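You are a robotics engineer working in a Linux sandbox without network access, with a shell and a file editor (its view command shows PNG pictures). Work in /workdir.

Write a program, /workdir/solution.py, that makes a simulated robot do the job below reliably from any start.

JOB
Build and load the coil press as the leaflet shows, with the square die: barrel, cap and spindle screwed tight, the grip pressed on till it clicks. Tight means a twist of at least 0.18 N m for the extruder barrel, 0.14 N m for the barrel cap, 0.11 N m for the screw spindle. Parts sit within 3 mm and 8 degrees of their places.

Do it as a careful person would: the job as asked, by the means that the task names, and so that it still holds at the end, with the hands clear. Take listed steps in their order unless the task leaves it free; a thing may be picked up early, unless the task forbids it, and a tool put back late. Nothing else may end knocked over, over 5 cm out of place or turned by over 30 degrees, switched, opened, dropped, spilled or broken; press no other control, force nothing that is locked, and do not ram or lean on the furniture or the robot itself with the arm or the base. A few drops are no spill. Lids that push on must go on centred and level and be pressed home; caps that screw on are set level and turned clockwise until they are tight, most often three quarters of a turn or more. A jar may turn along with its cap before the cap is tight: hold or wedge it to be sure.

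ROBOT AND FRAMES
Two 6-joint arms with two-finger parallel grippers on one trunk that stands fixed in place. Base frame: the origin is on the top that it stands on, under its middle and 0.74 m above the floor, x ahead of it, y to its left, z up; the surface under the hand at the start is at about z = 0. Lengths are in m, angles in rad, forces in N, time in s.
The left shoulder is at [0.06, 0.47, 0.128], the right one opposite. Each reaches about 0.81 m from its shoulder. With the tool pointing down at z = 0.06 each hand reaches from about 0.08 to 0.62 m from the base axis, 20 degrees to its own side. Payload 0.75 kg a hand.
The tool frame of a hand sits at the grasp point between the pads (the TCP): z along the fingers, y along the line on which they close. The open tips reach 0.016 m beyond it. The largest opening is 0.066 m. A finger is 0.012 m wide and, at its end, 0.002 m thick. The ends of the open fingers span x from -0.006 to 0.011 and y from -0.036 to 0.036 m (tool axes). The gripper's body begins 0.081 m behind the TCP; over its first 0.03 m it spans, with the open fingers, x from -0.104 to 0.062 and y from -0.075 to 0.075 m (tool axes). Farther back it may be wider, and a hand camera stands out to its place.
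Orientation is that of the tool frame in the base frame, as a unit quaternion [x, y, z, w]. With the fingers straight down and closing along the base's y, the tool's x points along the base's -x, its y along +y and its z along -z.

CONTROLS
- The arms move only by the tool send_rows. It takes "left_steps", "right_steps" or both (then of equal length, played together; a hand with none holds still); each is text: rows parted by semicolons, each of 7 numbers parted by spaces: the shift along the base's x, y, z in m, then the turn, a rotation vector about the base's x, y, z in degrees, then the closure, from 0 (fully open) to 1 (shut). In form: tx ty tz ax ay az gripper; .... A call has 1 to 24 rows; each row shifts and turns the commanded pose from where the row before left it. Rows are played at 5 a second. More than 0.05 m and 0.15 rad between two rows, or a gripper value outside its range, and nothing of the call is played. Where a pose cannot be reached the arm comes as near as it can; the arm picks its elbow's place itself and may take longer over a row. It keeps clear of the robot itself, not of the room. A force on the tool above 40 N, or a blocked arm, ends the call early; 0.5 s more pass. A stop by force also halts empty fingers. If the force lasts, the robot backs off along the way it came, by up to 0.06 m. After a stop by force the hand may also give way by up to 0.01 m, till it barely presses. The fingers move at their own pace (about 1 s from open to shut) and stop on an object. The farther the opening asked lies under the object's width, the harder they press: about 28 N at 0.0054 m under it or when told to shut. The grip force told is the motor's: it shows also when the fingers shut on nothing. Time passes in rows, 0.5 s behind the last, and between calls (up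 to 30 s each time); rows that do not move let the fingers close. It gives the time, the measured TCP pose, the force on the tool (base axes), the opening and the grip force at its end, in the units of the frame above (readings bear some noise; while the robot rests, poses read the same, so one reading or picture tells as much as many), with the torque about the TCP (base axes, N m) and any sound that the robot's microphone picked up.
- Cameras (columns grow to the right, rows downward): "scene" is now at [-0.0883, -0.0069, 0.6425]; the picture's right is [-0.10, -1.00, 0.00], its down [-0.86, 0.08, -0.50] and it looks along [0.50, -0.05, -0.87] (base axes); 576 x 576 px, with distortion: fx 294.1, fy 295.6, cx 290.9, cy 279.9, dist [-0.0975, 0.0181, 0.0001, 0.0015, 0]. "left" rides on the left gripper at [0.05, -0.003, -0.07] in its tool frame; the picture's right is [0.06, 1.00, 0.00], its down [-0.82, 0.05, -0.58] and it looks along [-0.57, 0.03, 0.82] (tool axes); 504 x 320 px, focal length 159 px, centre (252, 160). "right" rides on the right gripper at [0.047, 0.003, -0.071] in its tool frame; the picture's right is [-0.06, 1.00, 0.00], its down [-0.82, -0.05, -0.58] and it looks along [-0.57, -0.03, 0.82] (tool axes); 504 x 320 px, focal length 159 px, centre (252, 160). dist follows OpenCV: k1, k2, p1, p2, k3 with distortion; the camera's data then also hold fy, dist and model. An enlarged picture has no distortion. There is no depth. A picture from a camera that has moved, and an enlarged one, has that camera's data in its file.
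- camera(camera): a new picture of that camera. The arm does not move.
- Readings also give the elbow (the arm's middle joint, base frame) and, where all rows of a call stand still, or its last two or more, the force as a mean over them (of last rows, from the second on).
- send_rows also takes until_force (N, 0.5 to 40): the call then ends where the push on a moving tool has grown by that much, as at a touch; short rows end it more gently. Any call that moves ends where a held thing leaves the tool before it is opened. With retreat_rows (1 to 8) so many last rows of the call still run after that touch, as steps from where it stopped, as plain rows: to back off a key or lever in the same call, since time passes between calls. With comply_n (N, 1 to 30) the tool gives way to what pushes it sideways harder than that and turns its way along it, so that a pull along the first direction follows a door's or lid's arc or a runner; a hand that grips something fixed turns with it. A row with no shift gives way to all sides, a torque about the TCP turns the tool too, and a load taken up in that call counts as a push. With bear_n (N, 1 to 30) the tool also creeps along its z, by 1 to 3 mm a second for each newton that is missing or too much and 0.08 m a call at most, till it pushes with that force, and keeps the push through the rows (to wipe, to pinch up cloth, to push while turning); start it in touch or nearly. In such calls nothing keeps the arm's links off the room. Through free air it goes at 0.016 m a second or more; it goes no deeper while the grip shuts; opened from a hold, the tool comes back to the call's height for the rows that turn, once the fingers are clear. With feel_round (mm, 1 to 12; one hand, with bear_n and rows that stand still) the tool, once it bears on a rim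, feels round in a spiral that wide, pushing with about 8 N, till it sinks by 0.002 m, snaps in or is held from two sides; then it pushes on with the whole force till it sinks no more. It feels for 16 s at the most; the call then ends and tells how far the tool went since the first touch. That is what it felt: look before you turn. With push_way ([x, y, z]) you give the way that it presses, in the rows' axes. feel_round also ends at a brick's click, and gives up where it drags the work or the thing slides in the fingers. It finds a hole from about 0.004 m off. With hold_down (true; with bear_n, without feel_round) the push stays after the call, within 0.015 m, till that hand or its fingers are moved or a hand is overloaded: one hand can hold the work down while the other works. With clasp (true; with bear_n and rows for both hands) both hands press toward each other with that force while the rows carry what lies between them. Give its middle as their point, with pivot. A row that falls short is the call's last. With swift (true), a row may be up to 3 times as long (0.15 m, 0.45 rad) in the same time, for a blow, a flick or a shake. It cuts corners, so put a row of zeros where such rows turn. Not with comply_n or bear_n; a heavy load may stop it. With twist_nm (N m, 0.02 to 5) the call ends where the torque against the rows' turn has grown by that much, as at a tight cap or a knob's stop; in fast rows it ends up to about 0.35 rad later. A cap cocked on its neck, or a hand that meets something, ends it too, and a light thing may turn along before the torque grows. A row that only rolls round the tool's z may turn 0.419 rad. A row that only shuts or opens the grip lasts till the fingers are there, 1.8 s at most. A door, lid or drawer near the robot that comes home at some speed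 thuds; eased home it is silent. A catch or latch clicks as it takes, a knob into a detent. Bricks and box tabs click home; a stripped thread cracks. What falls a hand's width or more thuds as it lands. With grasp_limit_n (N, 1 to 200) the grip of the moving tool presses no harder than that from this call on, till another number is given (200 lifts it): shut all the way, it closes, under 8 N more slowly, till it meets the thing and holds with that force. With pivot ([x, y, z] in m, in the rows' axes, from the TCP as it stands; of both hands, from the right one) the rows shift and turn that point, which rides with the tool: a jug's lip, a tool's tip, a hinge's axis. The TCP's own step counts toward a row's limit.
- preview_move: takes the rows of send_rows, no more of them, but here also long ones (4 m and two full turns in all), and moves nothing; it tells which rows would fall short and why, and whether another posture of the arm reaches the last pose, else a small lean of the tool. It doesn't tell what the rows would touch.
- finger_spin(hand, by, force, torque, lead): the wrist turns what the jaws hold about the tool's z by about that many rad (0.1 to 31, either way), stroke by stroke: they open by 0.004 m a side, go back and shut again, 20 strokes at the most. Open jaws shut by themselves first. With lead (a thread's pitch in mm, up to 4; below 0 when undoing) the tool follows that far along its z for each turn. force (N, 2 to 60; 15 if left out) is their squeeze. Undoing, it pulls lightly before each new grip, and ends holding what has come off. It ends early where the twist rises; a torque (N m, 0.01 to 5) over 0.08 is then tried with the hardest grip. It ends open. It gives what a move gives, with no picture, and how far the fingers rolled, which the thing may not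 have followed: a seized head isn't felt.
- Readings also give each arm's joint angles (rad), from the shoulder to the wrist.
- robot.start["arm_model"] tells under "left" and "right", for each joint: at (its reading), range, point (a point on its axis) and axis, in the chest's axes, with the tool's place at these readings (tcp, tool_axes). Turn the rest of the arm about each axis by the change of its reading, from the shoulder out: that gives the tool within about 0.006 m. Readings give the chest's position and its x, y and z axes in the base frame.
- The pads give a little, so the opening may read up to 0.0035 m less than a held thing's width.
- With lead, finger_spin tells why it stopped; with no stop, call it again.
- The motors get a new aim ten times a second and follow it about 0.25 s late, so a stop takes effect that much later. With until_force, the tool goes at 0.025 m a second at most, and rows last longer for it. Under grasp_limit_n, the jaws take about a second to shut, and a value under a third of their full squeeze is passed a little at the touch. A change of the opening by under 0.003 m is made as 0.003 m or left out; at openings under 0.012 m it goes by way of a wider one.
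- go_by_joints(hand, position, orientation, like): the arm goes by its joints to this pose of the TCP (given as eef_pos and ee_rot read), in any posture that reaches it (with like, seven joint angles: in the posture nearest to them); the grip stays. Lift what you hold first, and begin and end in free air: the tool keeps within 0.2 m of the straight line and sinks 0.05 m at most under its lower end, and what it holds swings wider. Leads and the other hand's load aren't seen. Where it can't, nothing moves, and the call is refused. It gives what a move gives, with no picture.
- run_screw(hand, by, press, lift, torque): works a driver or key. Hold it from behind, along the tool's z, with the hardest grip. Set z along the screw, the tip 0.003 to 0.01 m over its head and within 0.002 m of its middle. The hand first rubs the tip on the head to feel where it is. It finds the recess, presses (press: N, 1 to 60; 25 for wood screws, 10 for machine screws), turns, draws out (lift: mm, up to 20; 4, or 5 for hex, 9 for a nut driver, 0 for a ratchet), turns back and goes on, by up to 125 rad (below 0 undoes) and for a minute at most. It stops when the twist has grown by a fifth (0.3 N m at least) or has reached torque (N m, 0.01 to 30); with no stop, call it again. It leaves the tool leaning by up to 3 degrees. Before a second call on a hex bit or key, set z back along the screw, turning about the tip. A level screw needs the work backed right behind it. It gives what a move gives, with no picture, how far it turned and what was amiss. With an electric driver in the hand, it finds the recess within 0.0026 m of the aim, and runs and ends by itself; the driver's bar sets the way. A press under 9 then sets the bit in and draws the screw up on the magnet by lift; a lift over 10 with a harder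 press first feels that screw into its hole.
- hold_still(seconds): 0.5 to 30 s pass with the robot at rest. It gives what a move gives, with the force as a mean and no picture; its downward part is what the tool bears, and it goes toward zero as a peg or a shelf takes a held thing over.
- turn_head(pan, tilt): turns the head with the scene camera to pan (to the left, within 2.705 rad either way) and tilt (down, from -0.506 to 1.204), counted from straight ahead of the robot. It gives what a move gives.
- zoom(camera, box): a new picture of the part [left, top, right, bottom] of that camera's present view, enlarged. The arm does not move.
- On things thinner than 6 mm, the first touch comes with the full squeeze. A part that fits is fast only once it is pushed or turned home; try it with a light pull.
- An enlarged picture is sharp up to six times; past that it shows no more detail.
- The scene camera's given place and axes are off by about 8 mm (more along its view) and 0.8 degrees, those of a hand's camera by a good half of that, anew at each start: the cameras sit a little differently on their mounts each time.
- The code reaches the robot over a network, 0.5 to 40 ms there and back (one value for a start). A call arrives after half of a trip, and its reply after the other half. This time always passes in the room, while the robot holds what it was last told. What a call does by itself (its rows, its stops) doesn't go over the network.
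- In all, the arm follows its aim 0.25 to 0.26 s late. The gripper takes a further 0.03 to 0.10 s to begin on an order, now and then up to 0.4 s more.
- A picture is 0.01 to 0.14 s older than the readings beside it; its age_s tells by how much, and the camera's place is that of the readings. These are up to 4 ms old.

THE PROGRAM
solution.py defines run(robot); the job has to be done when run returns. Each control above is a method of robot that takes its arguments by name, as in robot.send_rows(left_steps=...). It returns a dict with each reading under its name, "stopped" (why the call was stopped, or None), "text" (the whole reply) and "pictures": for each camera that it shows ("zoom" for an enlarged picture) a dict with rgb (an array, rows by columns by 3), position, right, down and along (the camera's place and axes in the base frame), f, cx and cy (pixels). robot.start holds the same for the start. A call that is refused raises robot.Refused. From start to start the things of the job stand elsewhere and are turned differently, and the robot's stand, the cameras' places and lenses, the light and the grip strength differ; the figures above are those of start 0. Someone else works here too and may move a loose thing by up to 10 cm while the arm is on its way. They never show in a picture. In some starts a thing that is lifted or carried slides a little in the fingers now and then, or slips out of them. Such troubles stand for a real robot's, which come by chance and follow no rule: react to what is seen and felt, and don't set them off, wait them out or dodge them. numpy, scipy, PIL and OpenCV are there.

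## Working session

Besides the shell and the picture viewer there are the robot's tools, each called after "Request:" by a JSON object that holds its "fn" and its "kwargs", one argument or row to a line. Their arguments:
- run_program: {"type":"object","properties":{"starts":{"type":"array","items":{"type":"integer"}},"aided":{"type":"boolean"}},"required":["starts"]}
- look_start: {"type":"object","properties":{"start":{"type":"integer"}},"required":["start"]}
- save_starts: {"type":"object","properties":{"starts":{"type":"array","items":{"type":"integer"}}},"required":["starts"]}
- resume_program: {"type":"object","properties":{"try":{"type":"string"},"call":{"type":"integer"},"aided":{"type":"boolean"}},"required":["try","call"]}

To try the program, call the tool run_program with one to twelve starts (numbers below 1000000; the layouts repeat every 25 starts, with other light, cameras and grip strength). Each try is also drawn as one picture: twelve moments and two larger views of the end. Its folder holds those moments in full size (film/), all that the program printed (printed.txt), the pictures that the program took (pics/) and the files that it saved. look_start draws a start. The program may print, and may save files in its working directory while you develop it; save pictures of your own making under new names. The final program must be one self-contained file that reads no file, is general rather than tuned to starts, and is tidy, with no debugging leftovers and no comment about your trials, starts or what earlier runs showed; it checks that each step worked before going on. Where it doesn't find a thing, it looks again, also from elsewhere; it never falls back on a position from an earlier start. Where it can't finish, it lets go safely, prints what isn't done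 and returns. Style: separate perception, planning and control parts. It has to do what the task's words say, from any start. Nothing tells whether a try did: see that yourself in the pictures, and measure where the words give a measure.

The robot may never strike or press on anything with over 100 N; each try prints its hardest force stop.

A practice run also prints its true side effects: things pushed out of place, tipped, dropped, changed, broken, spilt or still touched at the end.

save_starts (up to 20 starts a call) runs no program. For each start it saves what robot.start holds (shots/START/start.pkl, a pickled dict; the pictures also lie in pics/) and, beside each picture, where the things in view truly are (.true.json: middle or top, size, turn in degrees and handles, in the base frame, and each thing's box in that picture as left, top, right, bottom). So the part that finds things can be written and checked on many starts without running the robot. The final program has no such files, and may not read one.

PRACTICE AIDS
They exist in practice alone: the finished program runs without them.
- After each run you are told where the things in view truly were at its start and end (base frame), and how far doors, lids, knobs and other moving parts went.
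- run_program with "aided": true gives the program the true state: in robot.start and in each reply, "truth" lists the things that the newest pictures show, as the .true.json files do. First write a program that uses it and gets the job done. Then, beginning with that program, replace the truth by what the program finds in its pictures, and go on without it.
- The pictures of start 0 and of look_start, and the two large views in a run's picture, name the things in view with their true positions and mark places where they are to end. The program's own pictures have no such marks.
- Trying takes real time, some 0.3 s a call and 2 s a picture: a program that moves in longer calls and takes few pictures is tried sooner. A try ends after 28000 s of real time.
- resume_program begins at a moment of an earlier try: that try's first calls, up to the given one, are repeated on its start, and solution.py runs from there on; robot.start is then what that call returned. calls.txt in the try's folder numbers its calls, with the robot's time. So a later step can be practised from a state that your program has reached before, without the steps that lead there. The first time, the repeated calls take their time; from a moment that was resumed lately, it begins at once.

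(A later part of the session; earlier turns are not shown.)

```bash
cd /workdir && cat src/p2_vision.py
```

```text
# ======================================================================================
# Perception
# ======================================================================================

# Mean and spread of log(R/G), log(G/B) and log brightness over the picture's median.
COLOURS = {
    "brass": ((0.39, 1.10, 0.0), (0.14, 0.33, 3.0)),
    "red": ((1.05, 0.30, 0.0), (0.22, 0.17, 3.0)),
    "clay": ((0.78, 0.55, 0.0), (0.12, 0.14, 3.0)),
    "blue": ((-0.30, -0.45, 0.0), (0.25, 0.28, 3.0)),
    "green": ((-0.08, 0.28, -0.5), (0.09, 0.13, 0.8)),
    "white": ((0.12, 0.23, 0.45), (0.06, 0.08, 0.45)),
    "steel": ((0.18, 0.27, 0.0), (0.2, 0.22, 3.0)),
    "black": ((0.17, 0.2, -1.4), (0.2, 0.25, 0.45)),
    "glint": ((0.08, 0.14, -0.3), (0.05, 0.08, 0.55)),      # of the lamp, on a black face
    "wood": ((0.52, 0.68, 0.0), (0.09, 0.14, 3.0)),
}
TABLE_HUE = np.float32([0.21, 0.32])
BOARD_HUE = np.float32([0.18, 0.31])

# How far a fit may stray from its guess: along the frame's axes, and about them.
FREE = np.array([0.02, 0.02, 0.02, 0.2, 0.2, 0.2])
CLOSE = np.array([0.004, 0.004, 0.004, 0.2, 0.2, 0.2])
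SNUG = np.array([0.002, 0.002, 0.004, 0.02, 0.02, 0.2])
RESTING = np.array([0.02, 0.02, 0.004, 0.2, 0.2, 0.2])
STANDING = np.array([0.02, 0.02, 0.02, 0.03, 0.03, 0.2])
UPRIGHT = np.array([0.02, 0.02, 0.02, 0.005, 0.005, 0.2])
LEVEL = np.array([0.02, 0.02, 0.02, 0.0015, 0.0015, 0.2])
FLAT = np.array([0.05, 0.05, 0.002, 0.005, 0.005, 0.2])


class View:
    """An undistorted picture and the pose of its camera in the working frame."""

    def __init__(self, picture, pose=None):
        self.rgb = picture["rgb"]
        self.f = picture["f"]
        self.centre = np.array([picture["cx"], picture["cy"]]) - 0.5
        self.pose = pose or camera_pose(picture)
        self.size = np.array(self.rgb.shape[1::-1])
        self.free = np.ones(self.rgb.shape[:2], np.uint8)
        self._maps = {}

    def project(self, points):
        local = (np.asarray(points) - self.pose.p) @ self.pose.R
        return self.f * local[..., :2] / np.maximum(local[..., 2:], 1e-3) + self.centre

    @property
    def matrix(self):
        return np.array([[self.f, 0, self.centre[0]], [0, self.f, self.centre[1]], [0, 0, 1]])

    def ray(self, pixel):
        return self.pose.R @ np.append((np.asarray(pixel) - self.centre) / self.f, 1)

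    def on_level(self, pixel, height):
        ray = self.ray(pixel)
        return self.pose.p + ray * (height - self.pose.p[2]) / ray[2]

    def pixel_size(self, point):
        return float((point - self.pose.p) @ self.pose.axis) / self.f

    def hide(self, points, margin=4):
        """Ignore from now on what lies behind the convex body that the points span."""
        hull = cv2.convexHull(np.clip(self.project(points), -9000, 9000).astype(np.int32))
        cv2.fillConvexPoly(self.free, hull, 0)
        cv2.polylines(self.free, [hull], True, 0, 2 * margin)
        self._maps = {}

    def hide_body(self, shape, pose, margin=4):
        for z0, z1, _, outer in shape.tubes:
            rims = [outer * heading(a) + z * Z for a in around(16) for z in (z0, z1)]
            self.hide(pose(rims), margin)
        for box in shape.boxes:
            self.hide(pose(list(product(*box.T))), margin)

    def hide_mask(self, mask, margin=4):
        self.free[cv2.dilate(mask, np.ones((2 * margin + 1,) * 2)) > 0] = 0
        self._maps = {}

    def shows(self, pixels):
        within = ((pixels > 3) & (pixels < self.size - 4)).all(-1)
        x, y = np.clip(np.round(pixels).astype(int), 0, self.size - 1).T
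        return within & (self.free[y, x] > 0)

    @cached_property
    def tone(self):
        return cv2.GaussianBlur(np.log(self.rgb.astype(np.float32) + 25), (0, 0), 1.0)

    @cached_property
    def chroma(self):
        level = np.log(cv2.GaussianBlur(self.rgb.astype(np.float32), (0, 0), 1.2) + 4)
        red, green, blue = cv2.split(level)
        light = np.maximum(green - np.percentile(green[::4, ::4], 60), -1.4)
        return np.dstack([red - green, green - blue, light]).astype(np.float32)

    def likeness(self, colour):
        """How well each pixel fits one of the COLOURS, from 0 to 1."""
        if colour not in self._maps:
            mean, spread = np.float32(COLOURS[colour])
            off = (((self.chroma - mean) / spread) ** 2).sum(2)
            self._maps[colour] = 1 / (1 + (off / 3) ** 2)
        return self._maps[colour]

    def oriented_edges(self, shrink, crisp=False):
        """Edge evidence for eight directions of the normal, in a picture shrunk so often.

        With crisp, soft shading like that of polished metal does not count.
        """
        if (shrink, crisp) not in self._maps:
            small = shrunk(self.tone, shrink)
            if crisp:
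                small = small - cv2.GaussianBlur(small, (0, 0), 2.5)
            gx, gy = cv2.Sobel(small, -1, 1, 0) / 8, cv2.Sobel(small, -1, 0, 1) / 8
            xx, yy, xy = (gx * gx).sum(2), (gy * gy).sum(2), (gx * gy).sum(2)
            hidden = shrunk(self.free.astype(np.float32), shrink) < 0.99
            maps = []
            for twice in around(8):
                along = (xx - yy) * np.cos(twice) + 2 * xy * np.sin(twice)
                evidence = np.float32(np.maximum(along, 0) ** 2 / (xx + yy + 0.03 ** 2) ** 2)
                evidence = cv2.blur(cv2.dilate(evidence, np.ones((2, 2))), (2, 2), anchor=(0, 0))
                maps.append(np.where(hidden, np.float32(0.3), evidence))
            self._maps[shrink, crisp] = maps
        return self._maps[shrink, crisp]

    def nearest_edges(self, pixels, normals, spread):
        """For each pixel, the offset along its normal to the best edge, and its strength."""
        steps = np.arange(-int(2.5 * spread) - 3, int(2.5 * spread) + 4)
        across = normals[:, ::-1] * [1, -1]
        grid = (pixels[:, None, None] + normals[:, None, None] * steps[:, None, None]
                + across[:, None, None] * np.array([-2, 0, 2])[:, None])
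        grid = grid.reshape(len(pixels), -1, 2).astype(np.float32)
        tones = cv2.remap(self.tone, grid, None, cv2.INTER_LINEAR, None, cv2.BORDER_REPLICATE)
        tones = tones.reshape(len(pixels), -1, 3, 3).mean(2)
        slope = np.linalg.norm(tones[:, 2:] - tones[:, :-2], axis=2) / 2
        before, here, after = slope[:, :-2], slope[:, 1:-1], slope[:, 2:]
        strength = ((here >= before) & (here > after)) * here ** 2 / (here ** 2 + 0.025 ** 2)
        best = (strength * np.exp(-0.5 * (steps[2:-2] / spread) ** 2)).argmax(1)
        pick = np.arange(len(pixels)), best
        bend = np.minimum(before[pick] - 2 * here[pick] + after[pick], -1e-9)
        offsets = steps[2:-2][best] + np.clip(0.5 * (before[pick] - after[pick]) / bend, -1, 1)
        return offsets, strength[pick] * self.shows(pixels + normals * offsets[:, None])


def colour_cast(view, board):
    """By how much the hue of the board's wood is off in a view."""
    grid = product(np.arange(-0.3, 0.301, 0.01), np.arange(-0.1, 0.101, 0.01), [BOARD.height])
    pixels = view.project(board(list(grid)))
    x, y = np.round(pixels[view.shows(pixels)]).astype(int).T
    return np.median(view.chroma[y, x, :2], axis=0) - BOARD_HUE if len(x) > 50 else 0


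def camera_pose(picture):
    axes = np.column_stack([picture["right"], picture["down"], picture["along"]])
    return Pose(Rotation.from_matrix(axes).as_matrix(), picture["position"])


def overhead(views, low, high, grain):
    """Views from one place, joined to a view straight down on the table from low to high."""
    eye = views[0].pose.p
    columns, rows = np.round((np.subtract(high, low) / grain)[::-1]).astype(int)
    cy, cx = (np.array(high) - eye[:2]) / grain
    whole = View({"rgb": np.zeros((rows, columns, 3), np.uint8), "f": eye[2] / grain,
                  "cx": cx, "cy": cy}, Pose(np.column_stack([-Y, -X, -Z]), eye))
    whole.free[:] = 0
    for view in sorted(views, key=lambda view: view.f):
        rgb = cv2.GaussianBlur(view.rgb, (0, 0), max(0.4 * view.f / whole.f, 0.3))
        warp = whole.matrix @ whole.pose.R.T @ view.pose.R @ np.linalg.inv(view.matrix)
        inside = cv2.warpPerspective(np.pad(view.free[3:-3, 3:-3], 3), warp, (columns, rows)) > 0
        whole.rgb[inside] = cv2.warpPerspective(rgb, warp, (columns, rows))[inside]
        whole.free[inside] = 1
    whole.chroma[..., :2] += TABLE_HUE - np.median(whole.chroma[whole.free > 0][::9, :2], axis=0)
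    return whole


def shrunk(image, times):
    rows, columns = image.shape[0] // times, image.shape[1] // times
    return cv2.resize(image[:rows * times, :columns * times], (columns, rows),
                      interpolation=cv2.INTER_AREA)


@dataclass
class Sighting:
    pose: Pose
    edges: float = 0.0      # share of the expected edges that the picture bears out
    colour: float = 0.0     # share of the body that has the expected colour
    all_round: float = 0.0  # like edges, but low if one side of the body is hidden or lacking

    @property
    def score(self):
        return self.all_round * (0.3 + 0.7 * self.colour)

    @property
    def sure(self):
        """Whether a sighting from close by can be trusted."""
        return self.score > 0.34 and self.edges + self.score > 0.92


def sectors(pixels, normals):
    """Masks that part edge pixels by their direction from the middle and by the way they run."""
    ways = pixels - (pixels.min(0) + pixels.max(0)) / 2
    along = np.linalg.eigh(np.cov(ways.T))[1][:, 1]
    axes = np.column_stack([along, along[::-1] * [1, -1]])
    ways = ways @ axes / (np.abs(ways @ axes).max(0) + 1e-9)
    sector = np.round(np.arctan2(ways[:, 1], ways[:, 0]) / np.pi * 4) % 8
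    sector += 8 * (np.abs(normals @ along) > 0.6)
    return [sector == value for value in np.unique(sector)]


def all_round(means, masks):
    """A mean of sectors' means that the weakest pull down."""
    weights = [min(mask.sum(), 10) for mask in masks]
    return np.exp(np.average(np.log(np.add(means, 0.15)), axis=0, weights=weights)) - 0.15


def edges_in_picture(view, shape, pose, spacing, ribs_below=0.0):
    """The shape's visible edge points, about spacing pixels apart: place, pixel and normal."""
    size = view.pixel_size(pose(shape.hull.mean(0)))
    points, tangents = shape.edges(pose.inv(view.pose.p), max(spacing * size, 0.0005),
                                   size < ribs_below)
    points = pose(points)
    pixels = view.project(points)
    along = view.project(points + 1e-4 * tangents @ pose.R.T) - pixels
    along /= np.linalg.norm(along, axis=1, keepdims=True) + 1e-12
    return points, pixels, along[:, ::-1] * [1, -1]


def slide_to_match(view, shape, colour, pose, radius):
    """Shift a pose across the line of sight, by radius at most, to where it fits best."""
    middle = pose(shape.hull.mean(0))
    size = view.pixel_size(middle)
    shrink = int(np.clip(round(0.0008 / size), 1, 4))
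    reach = int(min(radius / (size * shrink), 110)) + 1
    _, pixels, normals = edges_in_picture(view, shape, pose, 4 * shrink, 0.001)
    maps = view.oriented_edges(shrink, shape.shiny)
    bins = np.round(np.arctan2(normals[:, 1], normals[:, 0]) / np.pi * 8).astype(int) % 8

    def gather(layers, places, outside):
        total = np.full((2 * reach + 1,) * 2, outside * len(places), np.float32)
        for layer, (x, y) in zip(layers, np.round((places + 0.5) / shrink - 0.5).astype(int)):
            patch = layer[max(y - reach, 0):max(y + reach + 1, 0),
                          max(x - reach, 0):max(x + reach + 1, 0)]
            top, left = max(reach - y, 0), max(reach - x, 0)
            total[top:top + patch.shape[0], left:left + patch.shape[1]] += patch - outside
        return total / max(len(places), 1)

    masks = sectors(pixels, normals)
    score = all_round([gather([maps[b] for b in bins[mask]], pixels[mask], 0.15) for mask in masks],
                      masks)
    if colour:
        tint = shrunk(np.where(view.free, view.likeness(colour), np.float32(0.4)), shrink)
        core = view.project(pose(shape.core))
        score *= 0.3 + 0.7 * gather([tint] * len(core), core, 0.2)
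    row, column = np.unravel_index(score.argmax(), score.shape)
    pixel = view.project(middle) + shrink * np.array([column - reach, row - reach])
    shift = view.pose.p + view.ray(pixel) * size * view.f - middle
    return float(score.max()), pose.shifted(shift)


def fit_edges(view, shape, pose, spreads, prior, doubt):
    """Refine a pose until the shape's edges lie on the picture's, held loosely to a prior."""
    middle = shape.hull.mean(0)
    for spread in spreads:
        points, pixels, normals = edges_in_picture(view, shape, pose, 4, 0.00055 * (spread < 3))
        if view.shows(pixels).sum() < 8:
            break
        offsets, weights = view.nearest_edges(pixels, normals, spread)
        weights = weights * view.shows(pixels)
        local = (points - view.pose.p) @ view.pose.R
        depth = local[:, 2:]
        slope = np.hstack([normals, -(normals * local[:, :2]).sum(1, keepdims=True) / depth])
        slope = slope * view.f / depth @ view.pose.R.T
        centre = pose(middle)
        jacobian = np.hstack([slope, np.cross(points - centre, slope)])
        pull = 2 * spread ** 2 / doubt ** 2
        wanted = np.r_[prior(middle) - centre, rotvec(prior.R @ pose.R.T)]
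        step = np.zeros(6)
        for _ in range(4):
            trust = weights / (1 + ((offsets - jacobian @ step) / (0.5 * spread)) ** 2)
            step = np.linalg.solve(jacobian.T * trust @ jacobian + np.diag(pull),
                                   jacobian.T @ (trust * offsets) + pull * wanted)
        pose = pose.turned(rot(step[3:]), centre).shifted(step[:3])
    return pose


def judge(view, shape, colour, pose):
    _, pixels, normals = edges_in_picture(view, shape, pose, 3, 0.001)
    shown = view.shows(pixels)
    if shown.sum() < 8:
        return Sighting(pose)
    offsets, strength = view.nearest_edges(pixels[shown], normals[shown], 1.5)
    tint = 1.0
    if colour:
        core = view.project(pose(shape.core))
        x, y = np.round(core[view.shows(core)]).astype(int).T
        looks = [view.likeness(look)[y, x] for look in [colour] + ["glint"] * (colour == "black")]
        tint = float(np.max(looks, axis=0).mean()) if len(x) else 0.5
    support, masks = np.full(len(pixels), 0.25), sectors(pixels, normals)
    support[shown] = strength * np.exp(-0.5 * offsets ** 2)
    return Sighting(pose, float(support[shown].mean()), tint,
                    float(all_round([support[mask].mean() for mask in masks], masks)))


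def locate(view, shape, colour, guesses, radius, doubt=FREE, keep=4):
    """The best sighting of a shape within radius of any of the guessed poses."""
    middle = shape.hull.mean(0)
    if radius > 0:
        slid = sorted((slide_to_match(view, shape, colour, guess, radius) for guess in guesses),
                      key=lambda match: -match[0])
        guesses = [pose for _, pose in slid[:keep]]
    wide = float(np.clip(0.0016 / view.pixel_size(guesses[0](middle)), 2.5, 7))
    long = np.ptp(shape.hull[:, 2]) > 0.075 and doubt[3] > 0.1

    def refine(pose, prior, first):
        spreads = np.geomspace(first, 1.3, 3 + int(first))
        return judge(view, shape, colour, fit_edges(view, shape, pose, spreads, prior, doubt))

    def polish(best, prior):
        """Start again, as a fit may stop short in distance or, if long, in its direction."""
        shares = [share for share in (-0.08, -0.045, -0.02, 0, 0.02, 0.045, 0.08)
                  if abs(share) * norm(best.pose(middle) - view.pose.p) < 2 * doubt[2]]
        restarts = [product(shares, [0], [0])]
        if long:
            restarts = [product([0], [0], (-0.13, -0.08, -0.04, 0.04, 0.08, 0.13)),
                        product(shares, (-0.16, -0.08, 0, 0.08, 0.16), [0])]
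        for changes in restarts:
            first, centre = best.pose, best.pose(middle)
            sight = centre - view.pose.p
            for share, tilt, roll in changes:
                turn = rot(tilt * unit(np.cross(first.axis, sight)) + roll * unit(sight))
                start = first.turned(turn, centre).shifted(share * sight)
                if radius > 0 or doubt is RESTING:
                    _, start = slide_to_match(view, shape, None, start, 0.005)
                again = refine(start, prior, max(wide / 2, 2))
                best = max(best, again, key=lambda seen: seen.score)
        if len(shape.ribs) and long:    # a thread also fits some turns off
            starts = [best.pose.shifted(0.002 * k * best.pose.axis) for k in range(-6, 7)]
            best = max(best, *(refine(start, start, 2.5) for start in starts),
                       key=lambda seen: seen.score + seen.edges)
        return best

    fits = [max(((refine(pose, pose, wide), pose) for pose in guesses),
                key=lambda fit: fit[0].score)]
    if long and radius > 0.01:      # glints on steel may lead a good guess's first fit astray
        fits += [(Sighting(pose), pose) for pose in guesses[:2]]
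    return max((polish(*fit) for fit in fits), key=lambda seen: seen.score)


def peaks(view, colour, size, count):
    """Pixels amid the patches, so many pixels wide, that have most of a colour and of edges."""
    size = int(np.clip(size, 5, 150))
    tint = shrunk(view.likeness(colour) * view.free, 2)
    busy = np.max(view.oriented_edges(2), axis=0) * shrunk(view.free, 2)
    worth = cv2.blur(tint, (size // 3 + 1,) * 2) * cv2.blur(busy, (size // 2 + 3,) * 2)
    found = []
    for _ in range(count):
        _, _, _, pixel = cv2.minMaxLoc(worth)
        found.append(2 * np.array(pixel))
        cv2.circle(worth, pixel, int(0.45 * size), 0, -1)
    return found


def scan(view, part, floor):
    """The likeliest sightings of a loose part in a view; floor gives the support's height."""
    rise = min(part.height, part.width) / 2 + 0.008 * (part.height < 0.01)
    size = max(part.width, 0.036) / view.pixel_size(view.on_level(view.size / 2, 0))
    dull = part.colour in ("steel", "white")
    matches = []
    for pixel in peaks(view, part.colour, size, 20 if dull else 5):
        middle = view.on_level(pixel, floor(view.on_level(pixel, rise)) + rise)
        if view.ray(pixel)[2] < -0.3:
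            matches += [slide_to_match(view, part.shape, part.colour, guess,
                                       max(0.5 * part.height, 0.025))
                        for guess in attitudes(part, middle)]
    groups = []
    for _, pose in sorted(matches, key=lambda match: -match[0]):
        near = [group for group in groups if part.apart(pose, group[0]) < 0.025]
        if near:
            near[0].append(pose)
        elif len(groups) < 3 + dull:
            groups.append([pose])
    return [locate(view, part.shape, part.colour, group[:10 if dull else 4], 0, RESTING)
            for group in groups]


def find_parts(view, parts, floor, refuted=()):
    """Sightings of loose parts in a view, other than the (part, point) pairs known to be false.

    The parts that stand out most claim their places first and are then hidden.
    """
    found, steel = {}, [BARREL, SPINDLE, ROUND_DIE]
    tinted = [part for part in parts if part not in steel]
    for some, least in [(tinted, 0.5), *(([part], 0.4) for part in steel), (parts, 0.3)]:
        sightings = [(part, seen) for part in some if part in parts and part not in found
                     for seen in scan(view, part, floor)]
        for part, seen in sorted(sightings, key=lambda pair: -pair[1].score):
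            if (part not in found and seen.score > least
                    and view.shows(view.project(seen.pose(part.shape.core))).mean() > 0.5
                    and all(other is not part or norm(part.middle(seen.pose) - point) > 0.02
                            for other, point in refuted)):
                found[part] = seen
                view.hide_body(part.shape, seen.pose, 1)
    return found


def find_flat(view, shape, point, radius, step=0.06):
    """A sighting of a shape that stands flat within radius of a point, turned any way."""
    guesses = [Pose(rot_z(yaw), point) for yaw in np.arange(0, np.pi, step)]
    return locate(view, shape, None, guesses, radius, FLAT, keep=8)


def find_board(coarse, fine, point):
    """The board in overhead views, whose scale is off by as much as the camera's height is."""
    def nearer(place, share):
        return share * (coarse.pose.p - place)

    def in_the_open(pose):
        return coarse.shows(coarse.project(pose(0.6 * BOARD.shape.hull))).mean()

    fits = []
    for scale in (-0.05, -0.025, 0, 0.025, 0.05):
        rough = find_flat(coarse, BOARD.shape, point + nearer(point, scale), 0.33).pose
        guesses = [rough.turned(rot_z(yaw), rough.p).shifted(nearer(rough.p, share))
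                   for share in np.arange(-0.025, 0.026, 0.0125) for yaw in (-0.03, 0, 0.03)]
        slid = sorted((slide_to_match(coarse, BOARD.shape, None, guess, 0.06) for guess in guesses),
                      key=lambda match: -match[0])
        fits += [locate(coarse, BOARD.shape, None, [pose], 0, LEVEL).pose for _, pose in slid[:3]]
    return max((locate(fine, BOARD.shape, None, [pose], 0.005, UPRIGHT) for pose in fits),
               key=lambda seen: seen.score * in_the_open(seen.pose))


def patches(mask, least):
    """The connected patches of a mask that have more than so many pixels, the largest first."""
    mask = cv2.morphologyEx(mask.astype(np.uint8), cv2.MORPH_OPEN, np.ones((3, 3)))
    _, labels, stats, _ = cv2.connectedComponentsWithStats(mask)
    areas = stats[1:, cv2.CC_STAT_AREA]
    return [labels == 1 + i for i in np.argsort(-areas) if areas[i] > least]


def leaflet_faces(pose):
    """The corners of the leaflet's foot and of its sheet."""
    return np.split(pose(LEAFLET_EDGES.lines.reshape(-1, 3)), [8])


def fit_leaflet(table, patch, bare):
    """Misfit and pose of the leaflet that covers most of a patch and least of the bare table."""
    def placed(place):
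        return Pose(rot_z(place[2]), [*place[:2], 0])

    def misfit(place):
        drawn = np.zeros(patch.shape, np.uint8)
        for face in leaflet_faces(placed(place)):
            cv2.fillConvexPoly(drawn, cv2.convexHull(np.int32(8 * table.project(face))), 1, shift=3)
        return np.where(drawn, bare, patch).sum() / patch.sum()

    below = table.pose.p * [1, 1, 0]
    ways = np.array([table.on_level(pixel, 0) for pixel in np.argwhere(patch)[::10, ::-1]]) - below
    middle = below + unit(ways.mean(0)) * (np.linalg.norm(ways, axis=1).min() + 0.096)
    simplex = np.vstack([np.zeros(3), np.diag([0.03, 0.03, 0.15])])
    fits = [minimize(misfit, start, method="Nelder-Mead",
                     options={"initial_simplex": start + simplex})
            for start in sorted(([*middle[:2], yaw] for yaw in around(24)), key=misfit)[:4]]
    return min(((fit.fun, placed(fit.x)) for fit in fits), key=lambda pair: pair[0])


def find_leaflet(table):
    """The leaflet's pose in a coarse overhead view: it is paler than wood, in shade hardly so."""
    redness, yellowness = cv2.split(cv2.blur(table.chroma[..., :2] - TABLE_HUE, (3, 3)))
    plain, fits = (redness > -0.22) & (table.free > 0), []
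    for by in (0.16, 0.1, 0.06, 0.03, 0.01):
        pale = redness + yellowness < -by
        fits += [fit_leaflet(table, patch, plain & ~pale)
                 for patch in patches(plain & pale, 3000)[:2]]
    if not fits:
        raise Trouble("the leaflet is not in sight")
    _, pose = min(fits, key=lambda pair: pair[0])
    edges = LEAFLET_EDGES if pose.inv(table.pose.p)[1] > 0 else SHEET_EDGES
    guesses = [pose @ Pose(rot_z(yaw)) for yaw in np.arange(-0.12, 0.13, 0.02)]
    return locate(table, edges, None, guesses, 0.02, FLAT).pose


def find_stand(table, press, floor):
    """The stand in an overhead view, by its green foot and the shape that rises from it."""
    outline = stacked([(press, 0), (block(75, 55, 13.5), 0)])
    feet = [table.on_level(pixel, 0.03) for pixel in peaks(table, "green", 110, 2)]
    rough = max((find_flat(table, outline, [*foot[:2], floor(foot)], 0.04, 0.13) for foot in feet),
                key=lambda seen: seen.score)
    top = locate(table, press, None, [rough.pose], 0.025, FLAT).pose
    return max(rough, find_flat(table, outline, top.p, 0, 0.13), key=lambda seen: seen.score)


def find_cloths(table):
    """A mask of the large patches of an overhead view that are greener or bluer than wood."""
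    odd = ((table.chroma[..., 0] < TABLE_HUE[0] - 0.25) & (table.free > 0)).astype(np.uint8)
    cloths = np.zeros(odd.shape, np.uint8)
    for patch in patches(cv2.morphologyEx(odd, cv2.MORPH_CLOSE, np.ones((15, 15))), 4500):
        closed = cv2.morphologyEx(patch.astype(np.uint8), cv2.MORPH_CLOSE, np.ones((45, 45)))
        outlines, _ = cv2.findContours(closed, cv2.RETR_EXTERNAL, cv2.CHAIN_APPROX_SIMPLE)
        cv2.drawContours(cloths, outlines, -1, 1, -1)
    return cloths


def find_floor(table):
    """A mask of the rug that an overhead view shows beyond the table's edge."""
    warmth = cv2.blur(table.chroma[..., :2] - TABLE_HUE, (9, 9))
    grain = cv2.resize(cv2.blur(np.max(table.oriented_edges(2), axis=0), (9, 9)), table.size)
    rug = ((warmth > 0.04) & (warmth < 0.35)).all(2) & (grain > 0.25) & (table.free > 0)
    beyond = [patch for patch in patches(rug, 15000) if patch[:40].any() or patch[-40:].any()]
    return np.any([np.zeros(rug.shape), *beyond], axis=0).astype(np.uint8)


def find_mount(view, opening):
    """The hand camera's true pose in the tool frame, from where it sees the fingers."""
    guesses = [Pose(p=depth * view.pose.axis) for depth in np.arange(-0.02, 0.021, 0.002)]
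    fingers = locate(view, finger_outline(opening), None, guesses, 0.02,
                     np.repeat([0.006, 0.004], 3), keep=5)
    return fingers.pose.inv @ view.pose


def fit_offsets(chain, sightings, surveyed):
    """Joint zero errors that make all sightings of an upright landmark agree, and its place.

    A sighting is the joint angles as read and the landmark's pose in the tool frame.
    """
    doubt = np.radians([2.5, 1.5, 1.5, 5, 4, 4])

    def misfit(unknown):
        offsets, place = unknown[:6], unknown[6:]
        seen = [chain.forward(q + offsets) @ pose for q, pose in sightings]
        return np.concatenate([offsets / doubt, (place - surveyed) / [0.008, 0.008, 0.003],
                               *(np.r_[(pose.p - place) / 0.0007, pose.axis[:2] / 0.008]
                                 for pose in seen)])

    fit = least_squares(misfit, np.r_[np.zeros(6), surveyed], x_scale=0.01)
    fit = least_squares(misfit, fit.x, x_scale=0.01, loss="soft_l1")
    return fit.x[:6], fit.x[6:], float(np.median(np.abs(fit.fun[9:])))
```

```bash
cd /workdir && cat src/p3_planning.py
```

```text
# ======================================================================================
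# Planning
# ======================================================================================

JOINTS = [0, 1, 3, 4, 5, 6]     # the readings list a third joint that these arms lack
LIMIT_MARGINS = np.array([0.17, 0.06, 0.17, 0.17, 0.17, 0.17])
DETOUR = 9                      # the cost of having to lay a part down once more
HOVER = 0.04                    # height from which the hand comes down on a thing


class Chain:
    """Kinematics of one arm: waist, shoulder, elbow and a spherical wrist."""

    def __init__(self, start, hand):
        model = start["arm_model"][hand]
        points = np.array(model["point"]) + start["chest position"]
        at = np.array(model["at"])[JOINTS]
        self.limits = np.array(model["range"])[JOINTS]
        self.sense = np.sign(model["axis"][0][2])
        self.shoulder = points[1]
        upper = points[3] - points[1]
        self.upper, self.fore = norm(upper), norm(points[5] - points[3])
        self.hand = norm(np.add(model["tcp"], start["chest position"]) - points[5])
        self.crook = np.arctan2(upper @ heading(self.sense * at[0]), upper[2]) - at[1]

    def links(self, q):
        """The elbow's place, the wrist's place and the tool's pose."""
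        waist = rot_z(self.sense * q[0])
        elbow = self.shoulder + waist @ rot_y(q[1] + self.crook)[:, 2] * self.upper
        forearm = waist @ rot_y(q[1] + q[2])
        wrist = elbow + forearm[:, 2] * self.fore
        R = forearm @ rot_z(self.sense * q[3]) @ rot_y(q[4]) @ rot_z(self.sense * q[5])
        return elbow, wrist, Pose(R, wrist + R[:, 2] * self.hand)

    def forward(self, q):
        return self.links(q)[2]

    def jacobian(self, q, point):
        """How a point of the tool frame shifts, and the tool turns, with each joint."""
        tool = self.forward(q)
        moved = [self.forward(q + nudge) for nudge in 1e-5 * np.eye(6)]
        return np.array([np.r_[pose(point) - tool(point), rotvec(pose.R @ tool.R.T)]
                         for pose in moved]).T / 1e-5

    def stretch(self, pose):
        """How much of its full length the arm needs for a pose."""
        return norm(pose.at(-self.hand) - self.shoulder) / (self.upper + self.fore)

    def inverse(self, pose):
        """Joint angles for a pose, or as near to it as the arm stretches."""
        wrist = pose.at(-self.hand) - self.shoulder
        azimuth, out, span = np.arctan2(wrist[1], wrist[0]), norm(wrist[:2]), norm(wrist)
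        cosine = (self.upper ** 2 + span ** 2 - self.fore ** 2) / (2 * self.upper * span)
        upper = np.arctan2(out, wrist[2]) - np.arccos(np.clip(cosine, -1, 1))
        fore = np.arctan2(out - self.upper * np.sin(upper), wrist[2] - self.upper * np.cos(upper))
        rest = (rot_z(azimuth) @ rot_y(fore)).T @ pose.R
        return np.array([self.sense * azimuth, upper - self.crook, fore - upper + self.crook,
                         self.sense * np.arctan2(rest[1, 2], rest[0, 2]),
                         np.arccos(np.clip(rest[2, 2], -1, 1)),
                         self.sense * np.arctan2(rest[2, 1], -rest[2, 0])])

    def strain(self, pose):
        """How awkward a pose is: 0 is easy, infinity is out of range or singular."""
        q, stretch = self.inverse(pose), self.stretch(pose)
        room = (np.minimum(q - self.limits[:, 0], self.limits[:, 1] - q) - LIMIT_MARGINS).min()
        if not 0.3 < stretch < 0.985 or room < 0 or q[4] < 0.2:
            return np.inf
        return (12 * max(stretch - 0.87, 0) + 30 * max(stretch - 0.96, 0) + max(0.33 - room, 0)
                + 1.5 * max(0.6 - q[4], 0) + 0.1 * abs(q[3]) + 0.05 * abs(q[5]))

    def dead_band(self, q):
        """Each joint's mean of command minus reading, and half the width of its dead band."""
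        _, wrist, tool = self.links(q)
        near, far = (np.array([wrist, tool.p]) - self.shoulder) @ heading(self.sense * q[0])
        lever = max(0.525 * near + 0.475 * far - 0.45, -0.25)
        return (np.array([0, -17.1 - 62.4 * lever, -10.6 - 15 * (far - near), 0, 0, 0]) / 1000,
                np.array([2.9, 18.7 + 28.3 * lever, 8.5, 1.8, 2.8, 3.3]) / 1000)

    def facing(self, point, lean=0.0, roll=0.0, swing=0.0):
        """A tool pose: pointing down, leant outward (or swung aside from that), rolled."""
        out = point - self.shoulder
        R = rot_z(np.arctan2(out[1], out[0]) + swing) @ rot_y(np.pi - lean) @ rot_z(roll)
        return Pose(R, point)


def hand_spheres(opening, load=()):
    """The gripper, and the points of what it holds, as rows of x, y, z, radius."""
    body = [(x, y, z) for x in np.linspace(-0.104, 0.062, 8) for y in np.linspace(-0.075, 0.075, 7)
            for z in (-0.081, -0.111) if x > -0.06 or abs(y) < 0.04]
    fingers = np.hstack([np.vstack([TIPS + side * opening / 2 * Y, finger_points(opening, side)])
                         for side in (1, -1)])
    points = np.vstack([fingers.reshape(-1, 3), np.reshape(load, (-1, 3))])
    bulges = [(0.05, 0, -0.07, 0.017), (-0.075, 0, -0.125, 0.035), (0, 0, -0.135, 0.05),
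              (0, 0, -0.17, 0.045)]
    return np.vstack([np.column_stack([points, np.zeros(len(points))]),
                      np.column_stack([body, np.full(len(body), 0.003)]), bulges])


def arm_spheres(chain, q, hand):
    elbow, wrist, tool = chain.links(q)
    flanks = np.outer([0.026, -0.026], heading(chain.sense * q[0] + np.pi / 2))
    upper_arm = [np.linspace([*elbow + flank, 0.04], [*chain.shoulder + flank, 0.04], 10)[:-3]
                 for flank in flanks]
    return np.vstack([np.column_stack([tool(hand[:, :3]), hand[:, 3]]),
                      np.linspace([*wrist, 0.045], [*elbow, 0.045], 9), *upper_arm])


class World:
    """Where everything stands, as far as it is known."""

    def __init__(self):
        self.places = {}        # pose of each loose or built-in part, and of the fixtures
        self.built = []
        self.mishaps = []       # tool poses at which looking for or grasping a part has failed

    def press(self):
        """The shape of the press's top parts as built so far, in the stand's frame."""
        layers = [STAND, *self.built]
        drawn = [part for part in layers if part is STAND or part.thread][-2:]
        return stacked([(part.shape, part.seat) for part in drawn],
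                       [(part.shape, part.seat) for part in layers if part not in drawn])

    def floor(self, points, margin=0.0):
        """The height of the table or the board under points, the board widened by a margin."""
        local = np.abs(self.places[BOARD].inv(points))
        return BOARD.height * (local < BOARD.shape.bounds[1] + margin)[..., :2].all(-1)

    def rested(self, part, pose, eye, leeway):
        """A sighted pose, moved along the line of sight to within a leeway of the floor."""
        if (np.abs(self.places[STAND].inv(part.middle(pose))) < STAND.shape.bounds[1])[:2].all():
            return pose
        points, sight = pose(part.shape.hull), part.middle(pose) - eye
        sunk = (self.floor(points, -0.006) - points[:, 2]).max()
        raised = (points[:, 2] - self.floor(points, 0.006)).min()
        lift = max(sunk - leeway / 2, 0) - max(raised - leeway - 0.009 * (part in RAILS), 0)
        return pose.shifted(lift * sight / min(sight[2], -0.5 * norm(sight)))

    def neighbours(self, part, gap):
        """The small things that are less than a gap away from a loose part."""
        outline = self.places[part](part.shape.hull)
        return [other for other, pose in self.places.items()
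                if other in ORDER + BYSTANDERS and other not in [part, *self.built]
                and other.shape.distance(pose.inv(outline)).min() < gap]

    def may_lean(self, part, pose):
        """Whether rails, the board's edge or a thing next to it could prop a part up."""
        outline = pose(part.shape.hull)
        spheres = np.column_stack([outline, np.zeros(len(outline))])
        at_edge = self.floor(outline, 0.004).max() > self.floor(outline, -0.004).min()
        return part in RAILS or at_edge or self.clearance(spheres, [part, BOARD], False) < 0.003

    def misgiving(self, tool):
        """How often something has gone wrong at a tool pose like this one."""
        return sum(norm(tool.p - other.p) < 0.06 and (tool.R * other.R).sum() > 2.75
                   for other in self.mishaps)

    def move_press(self, stand):
        self.places[STAND] = stand
        self.places.update({part: stand.shifted(part.seat * Z) for part in self.built})

    def clearance(self, spheres, ignore=(), table=True):
        """The least gap, up to 0.1, between the spheres and any thing not ignored."""
        points, radii = spheres[:, :3], spheres[:, 3]
        gap = min(float((points[:, 2] - radii).min()), 0.1) if table else 0.1
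        for thing, pose in self.places.items():
            if thing not in ignore:
                local = pose.inv(points)
                low, high = thing.shape.bounds
                near = np.maximum(low - local, local - high).max(1) - radii < gap
                if near.any():
                    gap = min(gap, float((thing.shape.distance(local[near]) - radii[near]).min()))
        return gap


def joint_span(a, b):
    return float((np.abs(b - a) * [2.2, 2.2, 1.6, 1, 1, 0.8]).max())


def grasp(part, azimuth, lean, side=1):
    """A tool pose in a part's frame, leaning from its axis; the ring is taken by its wall."""
    R = rot_z(azimuth) @ rot_y(np.pi - lean)
    height = part.hold - ((TIPS - PINCH) @ R[2]).min()
    return Pose(R, height * Z) @ Pose(p=side * 0.02515 * Y * (part is RING) - PINCH)


def grasps(part, pose):
    """Ways to take a part from above: a cost, its pose with x turned downhill, a grasp of that."""
    leans = np.radians([-120, -105, -90, -78, -65, -50, -35, -20, 0,
                        15, 24, 32, 40, 46, 52, 56, 59.5, 62, 65, 71, 77, 90, 105, 120])
    for end in ends(part, pose):
        if end.axis[2] < 0.9:
            end = end @ Pose(rot_z(np.arctan2(-end.R[2, 1], -end.R[2, 0])))
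        upright = end.axis[2] > 0.75
        spare = part.height - part.hold - 0.006 if upright and part.stands else 0
        rises = np.arange(0, *((0.04, 0.013) if part is BARREL else (max(spare, 0.001), 0.0039)))
        for azimuth, lean, side in product(around(36 if upright else 72), leans,
                                           (1, -1)[:1 + (part is RING)]):
            way = grasp(part, azimuth, lean, side)
            R = end.R @ way.R
            slant = np.arccos(-R[2, 2].clip(-1, 1))
            if slant < 1.14 and abs(R[2, 1]) < 0.5:
                cost = (1.5 * abs(R[2, 1]) + 0.4 * slant + 20 * max(slant - 1.06, 0)
                        + 0.5 * max(way.R[2, 0], 0))
                for rise in rises:
                    yield cost + 100 * rise, end, way.shifted(rise * Z)


def bearing(tool):
    """The azimuth that a tool faces, square to the line on which its fingers close."""
    return float(np.arctan2(-tool.R[0, 1], tool.R[1, 1]))


def approach_width(part, spare=0.016):
    return min(part.width + spare, FULL_OPENING)


@dataclass
class Carry:
    """A way to bring a part from one pose to another in one grasp."""
    cost: float
    source: Pose = None
    grasp: Pose = None
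    target: Pose = None
    opening: float = None       # of the fingers as they come down on it


class Planner:
    """Finds postures, routes and grasps for one arm that keep clear of the world."""

    def __init__(self, world, arm):
        self.world, self.arm, self.chain = world, arm, arm.chain
        self.hand = arm.spheres()
        self.efforts, self.known = {}, {}       # what has been worked out already

    def gap(self, q, hand=None, ignore=()):
        """The least gap between the arm and the world, or between its hand and its pedestal."""
        hand = self.hand if hand is None else hand
        spheres = arm_spheres(self.chain, q, hand)
        own = PEDESTAL.distance(spheres[:len(hand), :3] - self.chain.shoulder * [1, 1, 0])
        return min(self.world.clearance(spheres, ignore), (own - hand[:, 3]).min())

    def route(self, goal):
        """Joint postures that lead to the goal posture, raising the arm where need be, or None."""
        start = self.arm.q
        ends = [(q, min(self.gap(q), 0.025) - 0.003) for q in (start, goal)]

        def clear(a, b, margin):
            return all(self.gap(q) >= min(margin, *(gap + 0.06 * joint_span(q, end)
                                                    for end, gap in ends))
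                       for q in np.linspace(a, b, 2 + int(joint_span(a, b) / 0.05)))

        def raised(q, by):
            return np.clip(q + by * np.array([0, -1, 0.2, 0, 0.5, 0]), *self.chain.limits.T)

        lifts = sorted(product((0, 0.12, 0.25, 0.45, 0.7), repeat=2), key=sum)
        detours = [[raised(start, a), raised(goal, b)] for a, b in lifts]
        chance = np.random.default_rng(0)
        for a, b in lifts[3:] * 3:
            via = raised((start + goal) / 2, 0.4) + chance.normal(0, 0.3, 6) * [1, 1, 1, 0, 0, 0]
            detours.append([raised(start, a), via, raised(goal, b)])
        for margin, detour in product((0.025, 0.012, 0.004), detours):
            corners = [start, *detour, goal]
            if all(clear(a, b, margin) for a, b in zip(corners, corners[1:])):
                return corners[1:]
        return None

    def escape(self):
        """A tool pose next to the present one at which the arm has more room."""
        steps = 0.015 * np.array(list(product((0, -1, 1), (0, -1, 1), (1, 0))))
        return max(map(self.arm.pose.shifted, steps),
                   key=lambda tool: self.gap(self.chain.inverse(tool)))

    def viewpoints(self, point, distances=(0.085, 0.13, 0.2), slant=0.0):
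        """Tool poses from which the hand's camera sees a point well, the easiest first.

        slant is the angle from the vertical that the line of sight should have at least.
        """
        found = []
        for distance, lean, roll, swing in product(distances, (0, 0.3, 0.6, 0.9),
                                                   np.arange(-3, 4) * 0.85, (0, -0.7, 0.7)):
            tool = self.chain.facing(point, lean, roll, swing) @ Pose(p=(-0.015, 0, -distance))
            askew = angle_between(point - tool(self.arm.mount.p), -Z)
            cost = (self.chain.strain(tool) + 0.6 * max(askew - 0.4, 5 * (slant - askew), 0)
                    + 0.2 * lean + 3 * distance + 0.5 * self.world.misgiving(tool))
            if ((lean or not swing) and cost < np.inf and askew < 1.05
                    and self.gap(self.chain.inverse(tool)) > 0.03):
                found.append((cost, tool))
        return [tool for _, tool in sorted(found, key=lambda entry: entry[0])]

    def overviews(self, point):
        """Tool poses from which the hand's camera looks nearly straight down on a point."""
        found, inward = [], unit((self.chain.shoulder - point) * [1, 1, 0])
        for slant, lean, roll, swing in product((0.1, 0.2, 0.3), (0, 0.3, 0.6, 0.9, 1.1),
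                                                np.arange(-6, 7) * 0.45, (0, -0.6, 0.6)):
            R = self.chain.facing(point, lean, roll, swing).R
            tool = Pose(R, point + 0.1 * (Z + slant * inward) - R @ self.arm.mount.p)
            view = self.arm.outlook(tool)
            off_centre = np.abs(2 * view.project(point) / view.size - 1).max()
            cost = self.chain.strain(tool) + 3 * slant + 0.5 * off_centre
            if cost < np.inf and off_centre < 0.7 and self.gap(self.chain.inverse(tool)) > 0.015:
                if self.arm.mask(view, tool).shows(view.project([point]))[0]:
                    found.append((cost, tool))
        return [tool for _, tool in sorted(found, key=lambda entry: entry[0])]

    def vantages(self, tool, shape, pose, level):
        """Poses near a tool pose that show a shape past the load, above all from a level up."""
        aside, found = tool.R[:, 1], []
        for side, back, up in product((0, 0.035, -0.035, 0.065, -0.065), (0, 0.03, 0.06, -0.03),
                                      (0.02, 0.045, 0.07)):
            near = tool.shifted(side * aside - back * np.cross(aside, Z) + up * Z)
            if self.chain.strain(near) < np.inf and self.gap(self.chain.inverse(near)) > 0.008:
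                view = self.arm.mask(self.arm.outlook(near), near)
                points, pixels, _ = edges_in_picture(view, shape, pose, 3)
                shown = view.shows(pixels)
                steep = unit(view.pose.p - [*pose.p[:2], level])[2]
                worth = shown.mean() + np.mean([0, *shown[points[:, 2] > level]]) + min(steep, 0.55)
                found.append((5 * norm(near.p - tool.p) - worth, near))
        return [near for _, near in sorted(found, key=lambda entry: entry[0])]

    def has_room(self, part, tool, opening=None, hover=HOVER):
        """Whether the hand can come straight down to a part at this tool pose, and shut."""
        margin = min(part.hold / 2, 0.002)
        hand = np.vstack([hand_spheres(opening or approach_width(part)),
                          hand_spheres(part.width)[:20]])
        return all(self.chain.strain(tool.shifted(up * Z)) < np.inf
                   and self.gap(self.chain.inverse(tool.shifted(up * Z)), hand, [part]) > margin
                   for up in (0, hover / 2, hover))

    def reaches(self, part, spot):
        """Whether the hand can come down on a spot at all."""
        return any(self.has_room(part, self.chain.facing(spot + 0.03 * Z, lean, 0, swing))
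                   for lean, swing in product((0.7, 1.0, 0.4), (0, 0.5, -0.5, 1, -1)))

    def effort(self, part, tool):
        """The cost of letting a part go at this tool pose; it is infinite without room."""
        key = (part, *np.round(np.r_[200 * tool.p, 20 * tool.R[:, :2].ravel()]))
        if key not in self.efforts:
            cost = self.chain.strain(tool) + 0.3 * angle_between(tool.axis, -Z)
            hover = HOVER if tool.p[2] < 0.15 else HOVER / 2     # high up, the reach is short
            fits = cost < np.inf and self.has_room(part, tool.shifted(0.004 * Z), None, hover)
            self.efforts[key] = cost if fits else np.inf
        return self.efforts[key]

    def first_turn(self, part, tool):
        """Cost and angle of turning a part in the grasp that brought it, till its thread takes."""
        options, worst = [], 0
        for angle in (0, 0.5, 1):
            turned = tool.turned(rot_z(-angle), self.world.places[STAND].p)
            worst = max(worst, self.effort(part, turned)) if worst < np.inf else worst
            options.append((worst + 1.2 * (1 - angle), angle))
        return min(options)

    def setting(self, part, way, targets):
        """The cost and pose of the easiest target for a part in this grasp."""
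        def cost(target):
            if part.thread and target.p[2] > part.entry:    # on the press
                return self.first_turn(part, target @ way)[0]
            return self.effort(part, target @ way)

        return min(((cost(target), target) for target in targets), key=lambda pair: pair[0],
                   default=(np.inf, None))

    def picks(self, part, source):
        """The grasps that the hand has room for, as carries with no target, the easiest first."""
        outline = source(part.shape.hull)
        lift = np.clip((self.world.floor(outline) - outline[:, 2]).max(), 0, 0.003) * Z
        options = []
        for cost, end, way in grasps(part, source):
            cost += self.chain.strain(end @ way) + 0.7 * self.world.misgiving(end @ way)
            options += [Carry(cost + extra, end, way, opening=approach_width(part, spare))
                        for extra, spare in ((0, 0.016), (1.5, 0.006)) if cost < np.inf]
        for pick in sorted(options, key=lambda pick: pick.cost):
            if self.has_room(part, (pick.source @ pick.grasp).shifted(lift), pick.opening):
                yield pick

    def carry(self, part, source, targets):
        """The easiest way to take a part to one of the targets(grasp); its cost may be infinite."""
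        self.known[source], picks = tee(self.known.get(source) or self.picks(part, source))
        best = Carry(np.inf)
        for pick in picks:
            if pick.cost + 0.2 >= best.cost:
                break
            setting, target = self.setting(part, pick.grasp, targets(pick.grasp))
            best = min(best, replace(pick, cost=pick.cost + 1.5 * setting, target=target),
                       key=lambda carry: carry.cost)
        return best

    def upright(self, point, way, swings=(0, 18, -18, 34, -34, 50, -50, 70, -70, 150, -150)):
        """Upright poses at a point that turn a grasp of the part to various bearings."""
        ahead = bearing(self.chain.facing(point))
        return [Pose(rot_z(ahead + swing - bearing(way)), point) for swing in np.radians(swings)]

    def entries(self, part, way):
        """The poses in which a part in this grasp can begin to enter the press."""
        stand = self.world.places[STAND]
        if part is DIE:
            return [Pose(rot_z(yaw), stand.at(part.entry)) for yaw in around(4, stand.yaw)]
        if part is RING:    # it is drawn taut across the arm, where that is soft
            return self.upright(stand.at(part.entry), way, (0, 15, -15, 30, -30))
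        return self.upright(stand.at(part.entry), way)

    def delivery(self, part, source):
        """The easiest way to take a part straight to the press, with the camera above its rim."""
        def targets(way):
            return self.entries(part, way) if way.axis[2] < (-0.42 if part.stands else -0.3) else []

        return self.carry(part, source, targets)

    def unloading(self):
        """A way to set the load down on any free spot, held as it is, whatever its attitude."""
        part, held = self.arm.part, self.arm.held
        for lean, spot in product((0.6, 0.3, 0.9, 0), free_spots(self.world, part, [self.arm])):
            load = self.chain.facing(spot, lean) @ held
            load = load.shifted(spot - [*part.middle(load)[:2], load(part.shape.hull)[:, 2].min()])
            if self.has_room(part, (load @ held.inv).shifted(0.004 * Z)):
                return Carry(0, None, held.inv, load)
        raise Trouble(f"there is no room to put down the {part.name}")

    def stroke(self, part, pose):
        """Lean, first bearing and angle of a long and easy stroke for screwing a part."""
        ahead, found = bearing(self.chain.facing(pose.p)), []
        for lean, half, swing in product(np.radians([15, 24, 32, 40, 48, 56]),
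                                         (0.75, 0.6, 0.45, 0.3), (0, 0.3, -0.3)):
            tools = [Pose(p=pose.p) @ grasp(part, ahead + swing + k * half, lean)
                     for k in (1, 0.5, 0, -0.5, -1)]
            cost = max(map(self.chain.strain, tools)) - 1.5 * half + 0.2 * lean
            found.append((cost, tools, (lean, ahead + swing + half, 2 * half)))
        for cost, tools, stroke in sorted(found, key=lambda entry: entry[0]):
            if cost < np.inf and all(self.has_room(part, tool) for tool in tools):
                return stroke
        raise Trouble(f"the hand has no room to turn the {part.name}")


def free_spots(world, part, arms):
    """Places of the board with room for a part, the one that the arms reach best first."""
    board, found = world.places[BOARD], []
    radius = max(part.shape.bounds[1][0], part.height / 2)
    for x, y in product(np.arange(-0.3, 0.301, 0.02), np.arange(-0.11, 0.111, 0.02)):
        spot = board([x, y, BOARD.height])
        room = world.clearance(np.array([[*spot + 0.02 * Z, 0]]), [part, BOARD], False) - radius
        if room > 0.012 and abs(y) + radius < 0.135:
            reach = max(norm(spot - arm.chain.shoulder) for arm in arms)
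            found.append((reach - 1.5 * min(room, 0.045), spot))
    spots = []
    for _, spot in sorted(found, key=lambda entry: entry[0]):
        if all(norm(spot - other) > 0.035 for other in spots):
            spots.append(spot)
    return spots


def ferrying(world, part, arm, builder, limit=np.inf):
    """The easiest way for an arm to lay a part where the builder, or itself, can take it on.

    Its cost is infinite if there is none under the limit.
    """
    mover, taker = Planner(world, arm), Planner(world, builder)
    stages = [(spot, taker) for spot in free_spots(world, part, [arm, builder])
              if mover.reaches(part, spot) and taker.reaches(part, spot)][:10]
    if arm is not builder:
        stages += [(spot, mover) for spot in free_spots(world, part, [arm])
                   if mover.reaches(part, spot)][:4]
    level = Pose(rot_y(np.pi / 2), (-part.height / 2, 0, part.shape.bounds[1][0]))
    choices = [([Pose(p=spot)], taker) for spot, taker in stages if part.stands]
    choices += [([Pose(rot_z(yaw), spot) @ level for yaw in around(12)], taker)
                for spot, taker in stages if part.lies]
    best = Carry(np.inf)
    for count, (rests, taker) in enumerate(choices):
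        if min(best.cost, limit) < min(2.4 + 0.4 * count, DETOUR):
            break
        for rest in rests:
            def targets(way):
                return mover.upright(rest.p, way) if rest.axis[2] > 0.9 else [rest]

            if arm.part:
                cost, target = mover.setting(part, arm.held.inv, targets(arm.held.inv))
                carry = Carry(1.5 * cost, None, arm.held.inv, target)
            else:
                carry = mover.carry(part, world.places[part], targets)
            if carry.cost + 0.5 < min(best.cost, limit):
                carry.cost = max(carry.cost, 1.2) + min(taker.delivery(part, rest).cost, DETOUR)
                best = carry if carry.cost < min(best.cost, limit) else best
    return best
```

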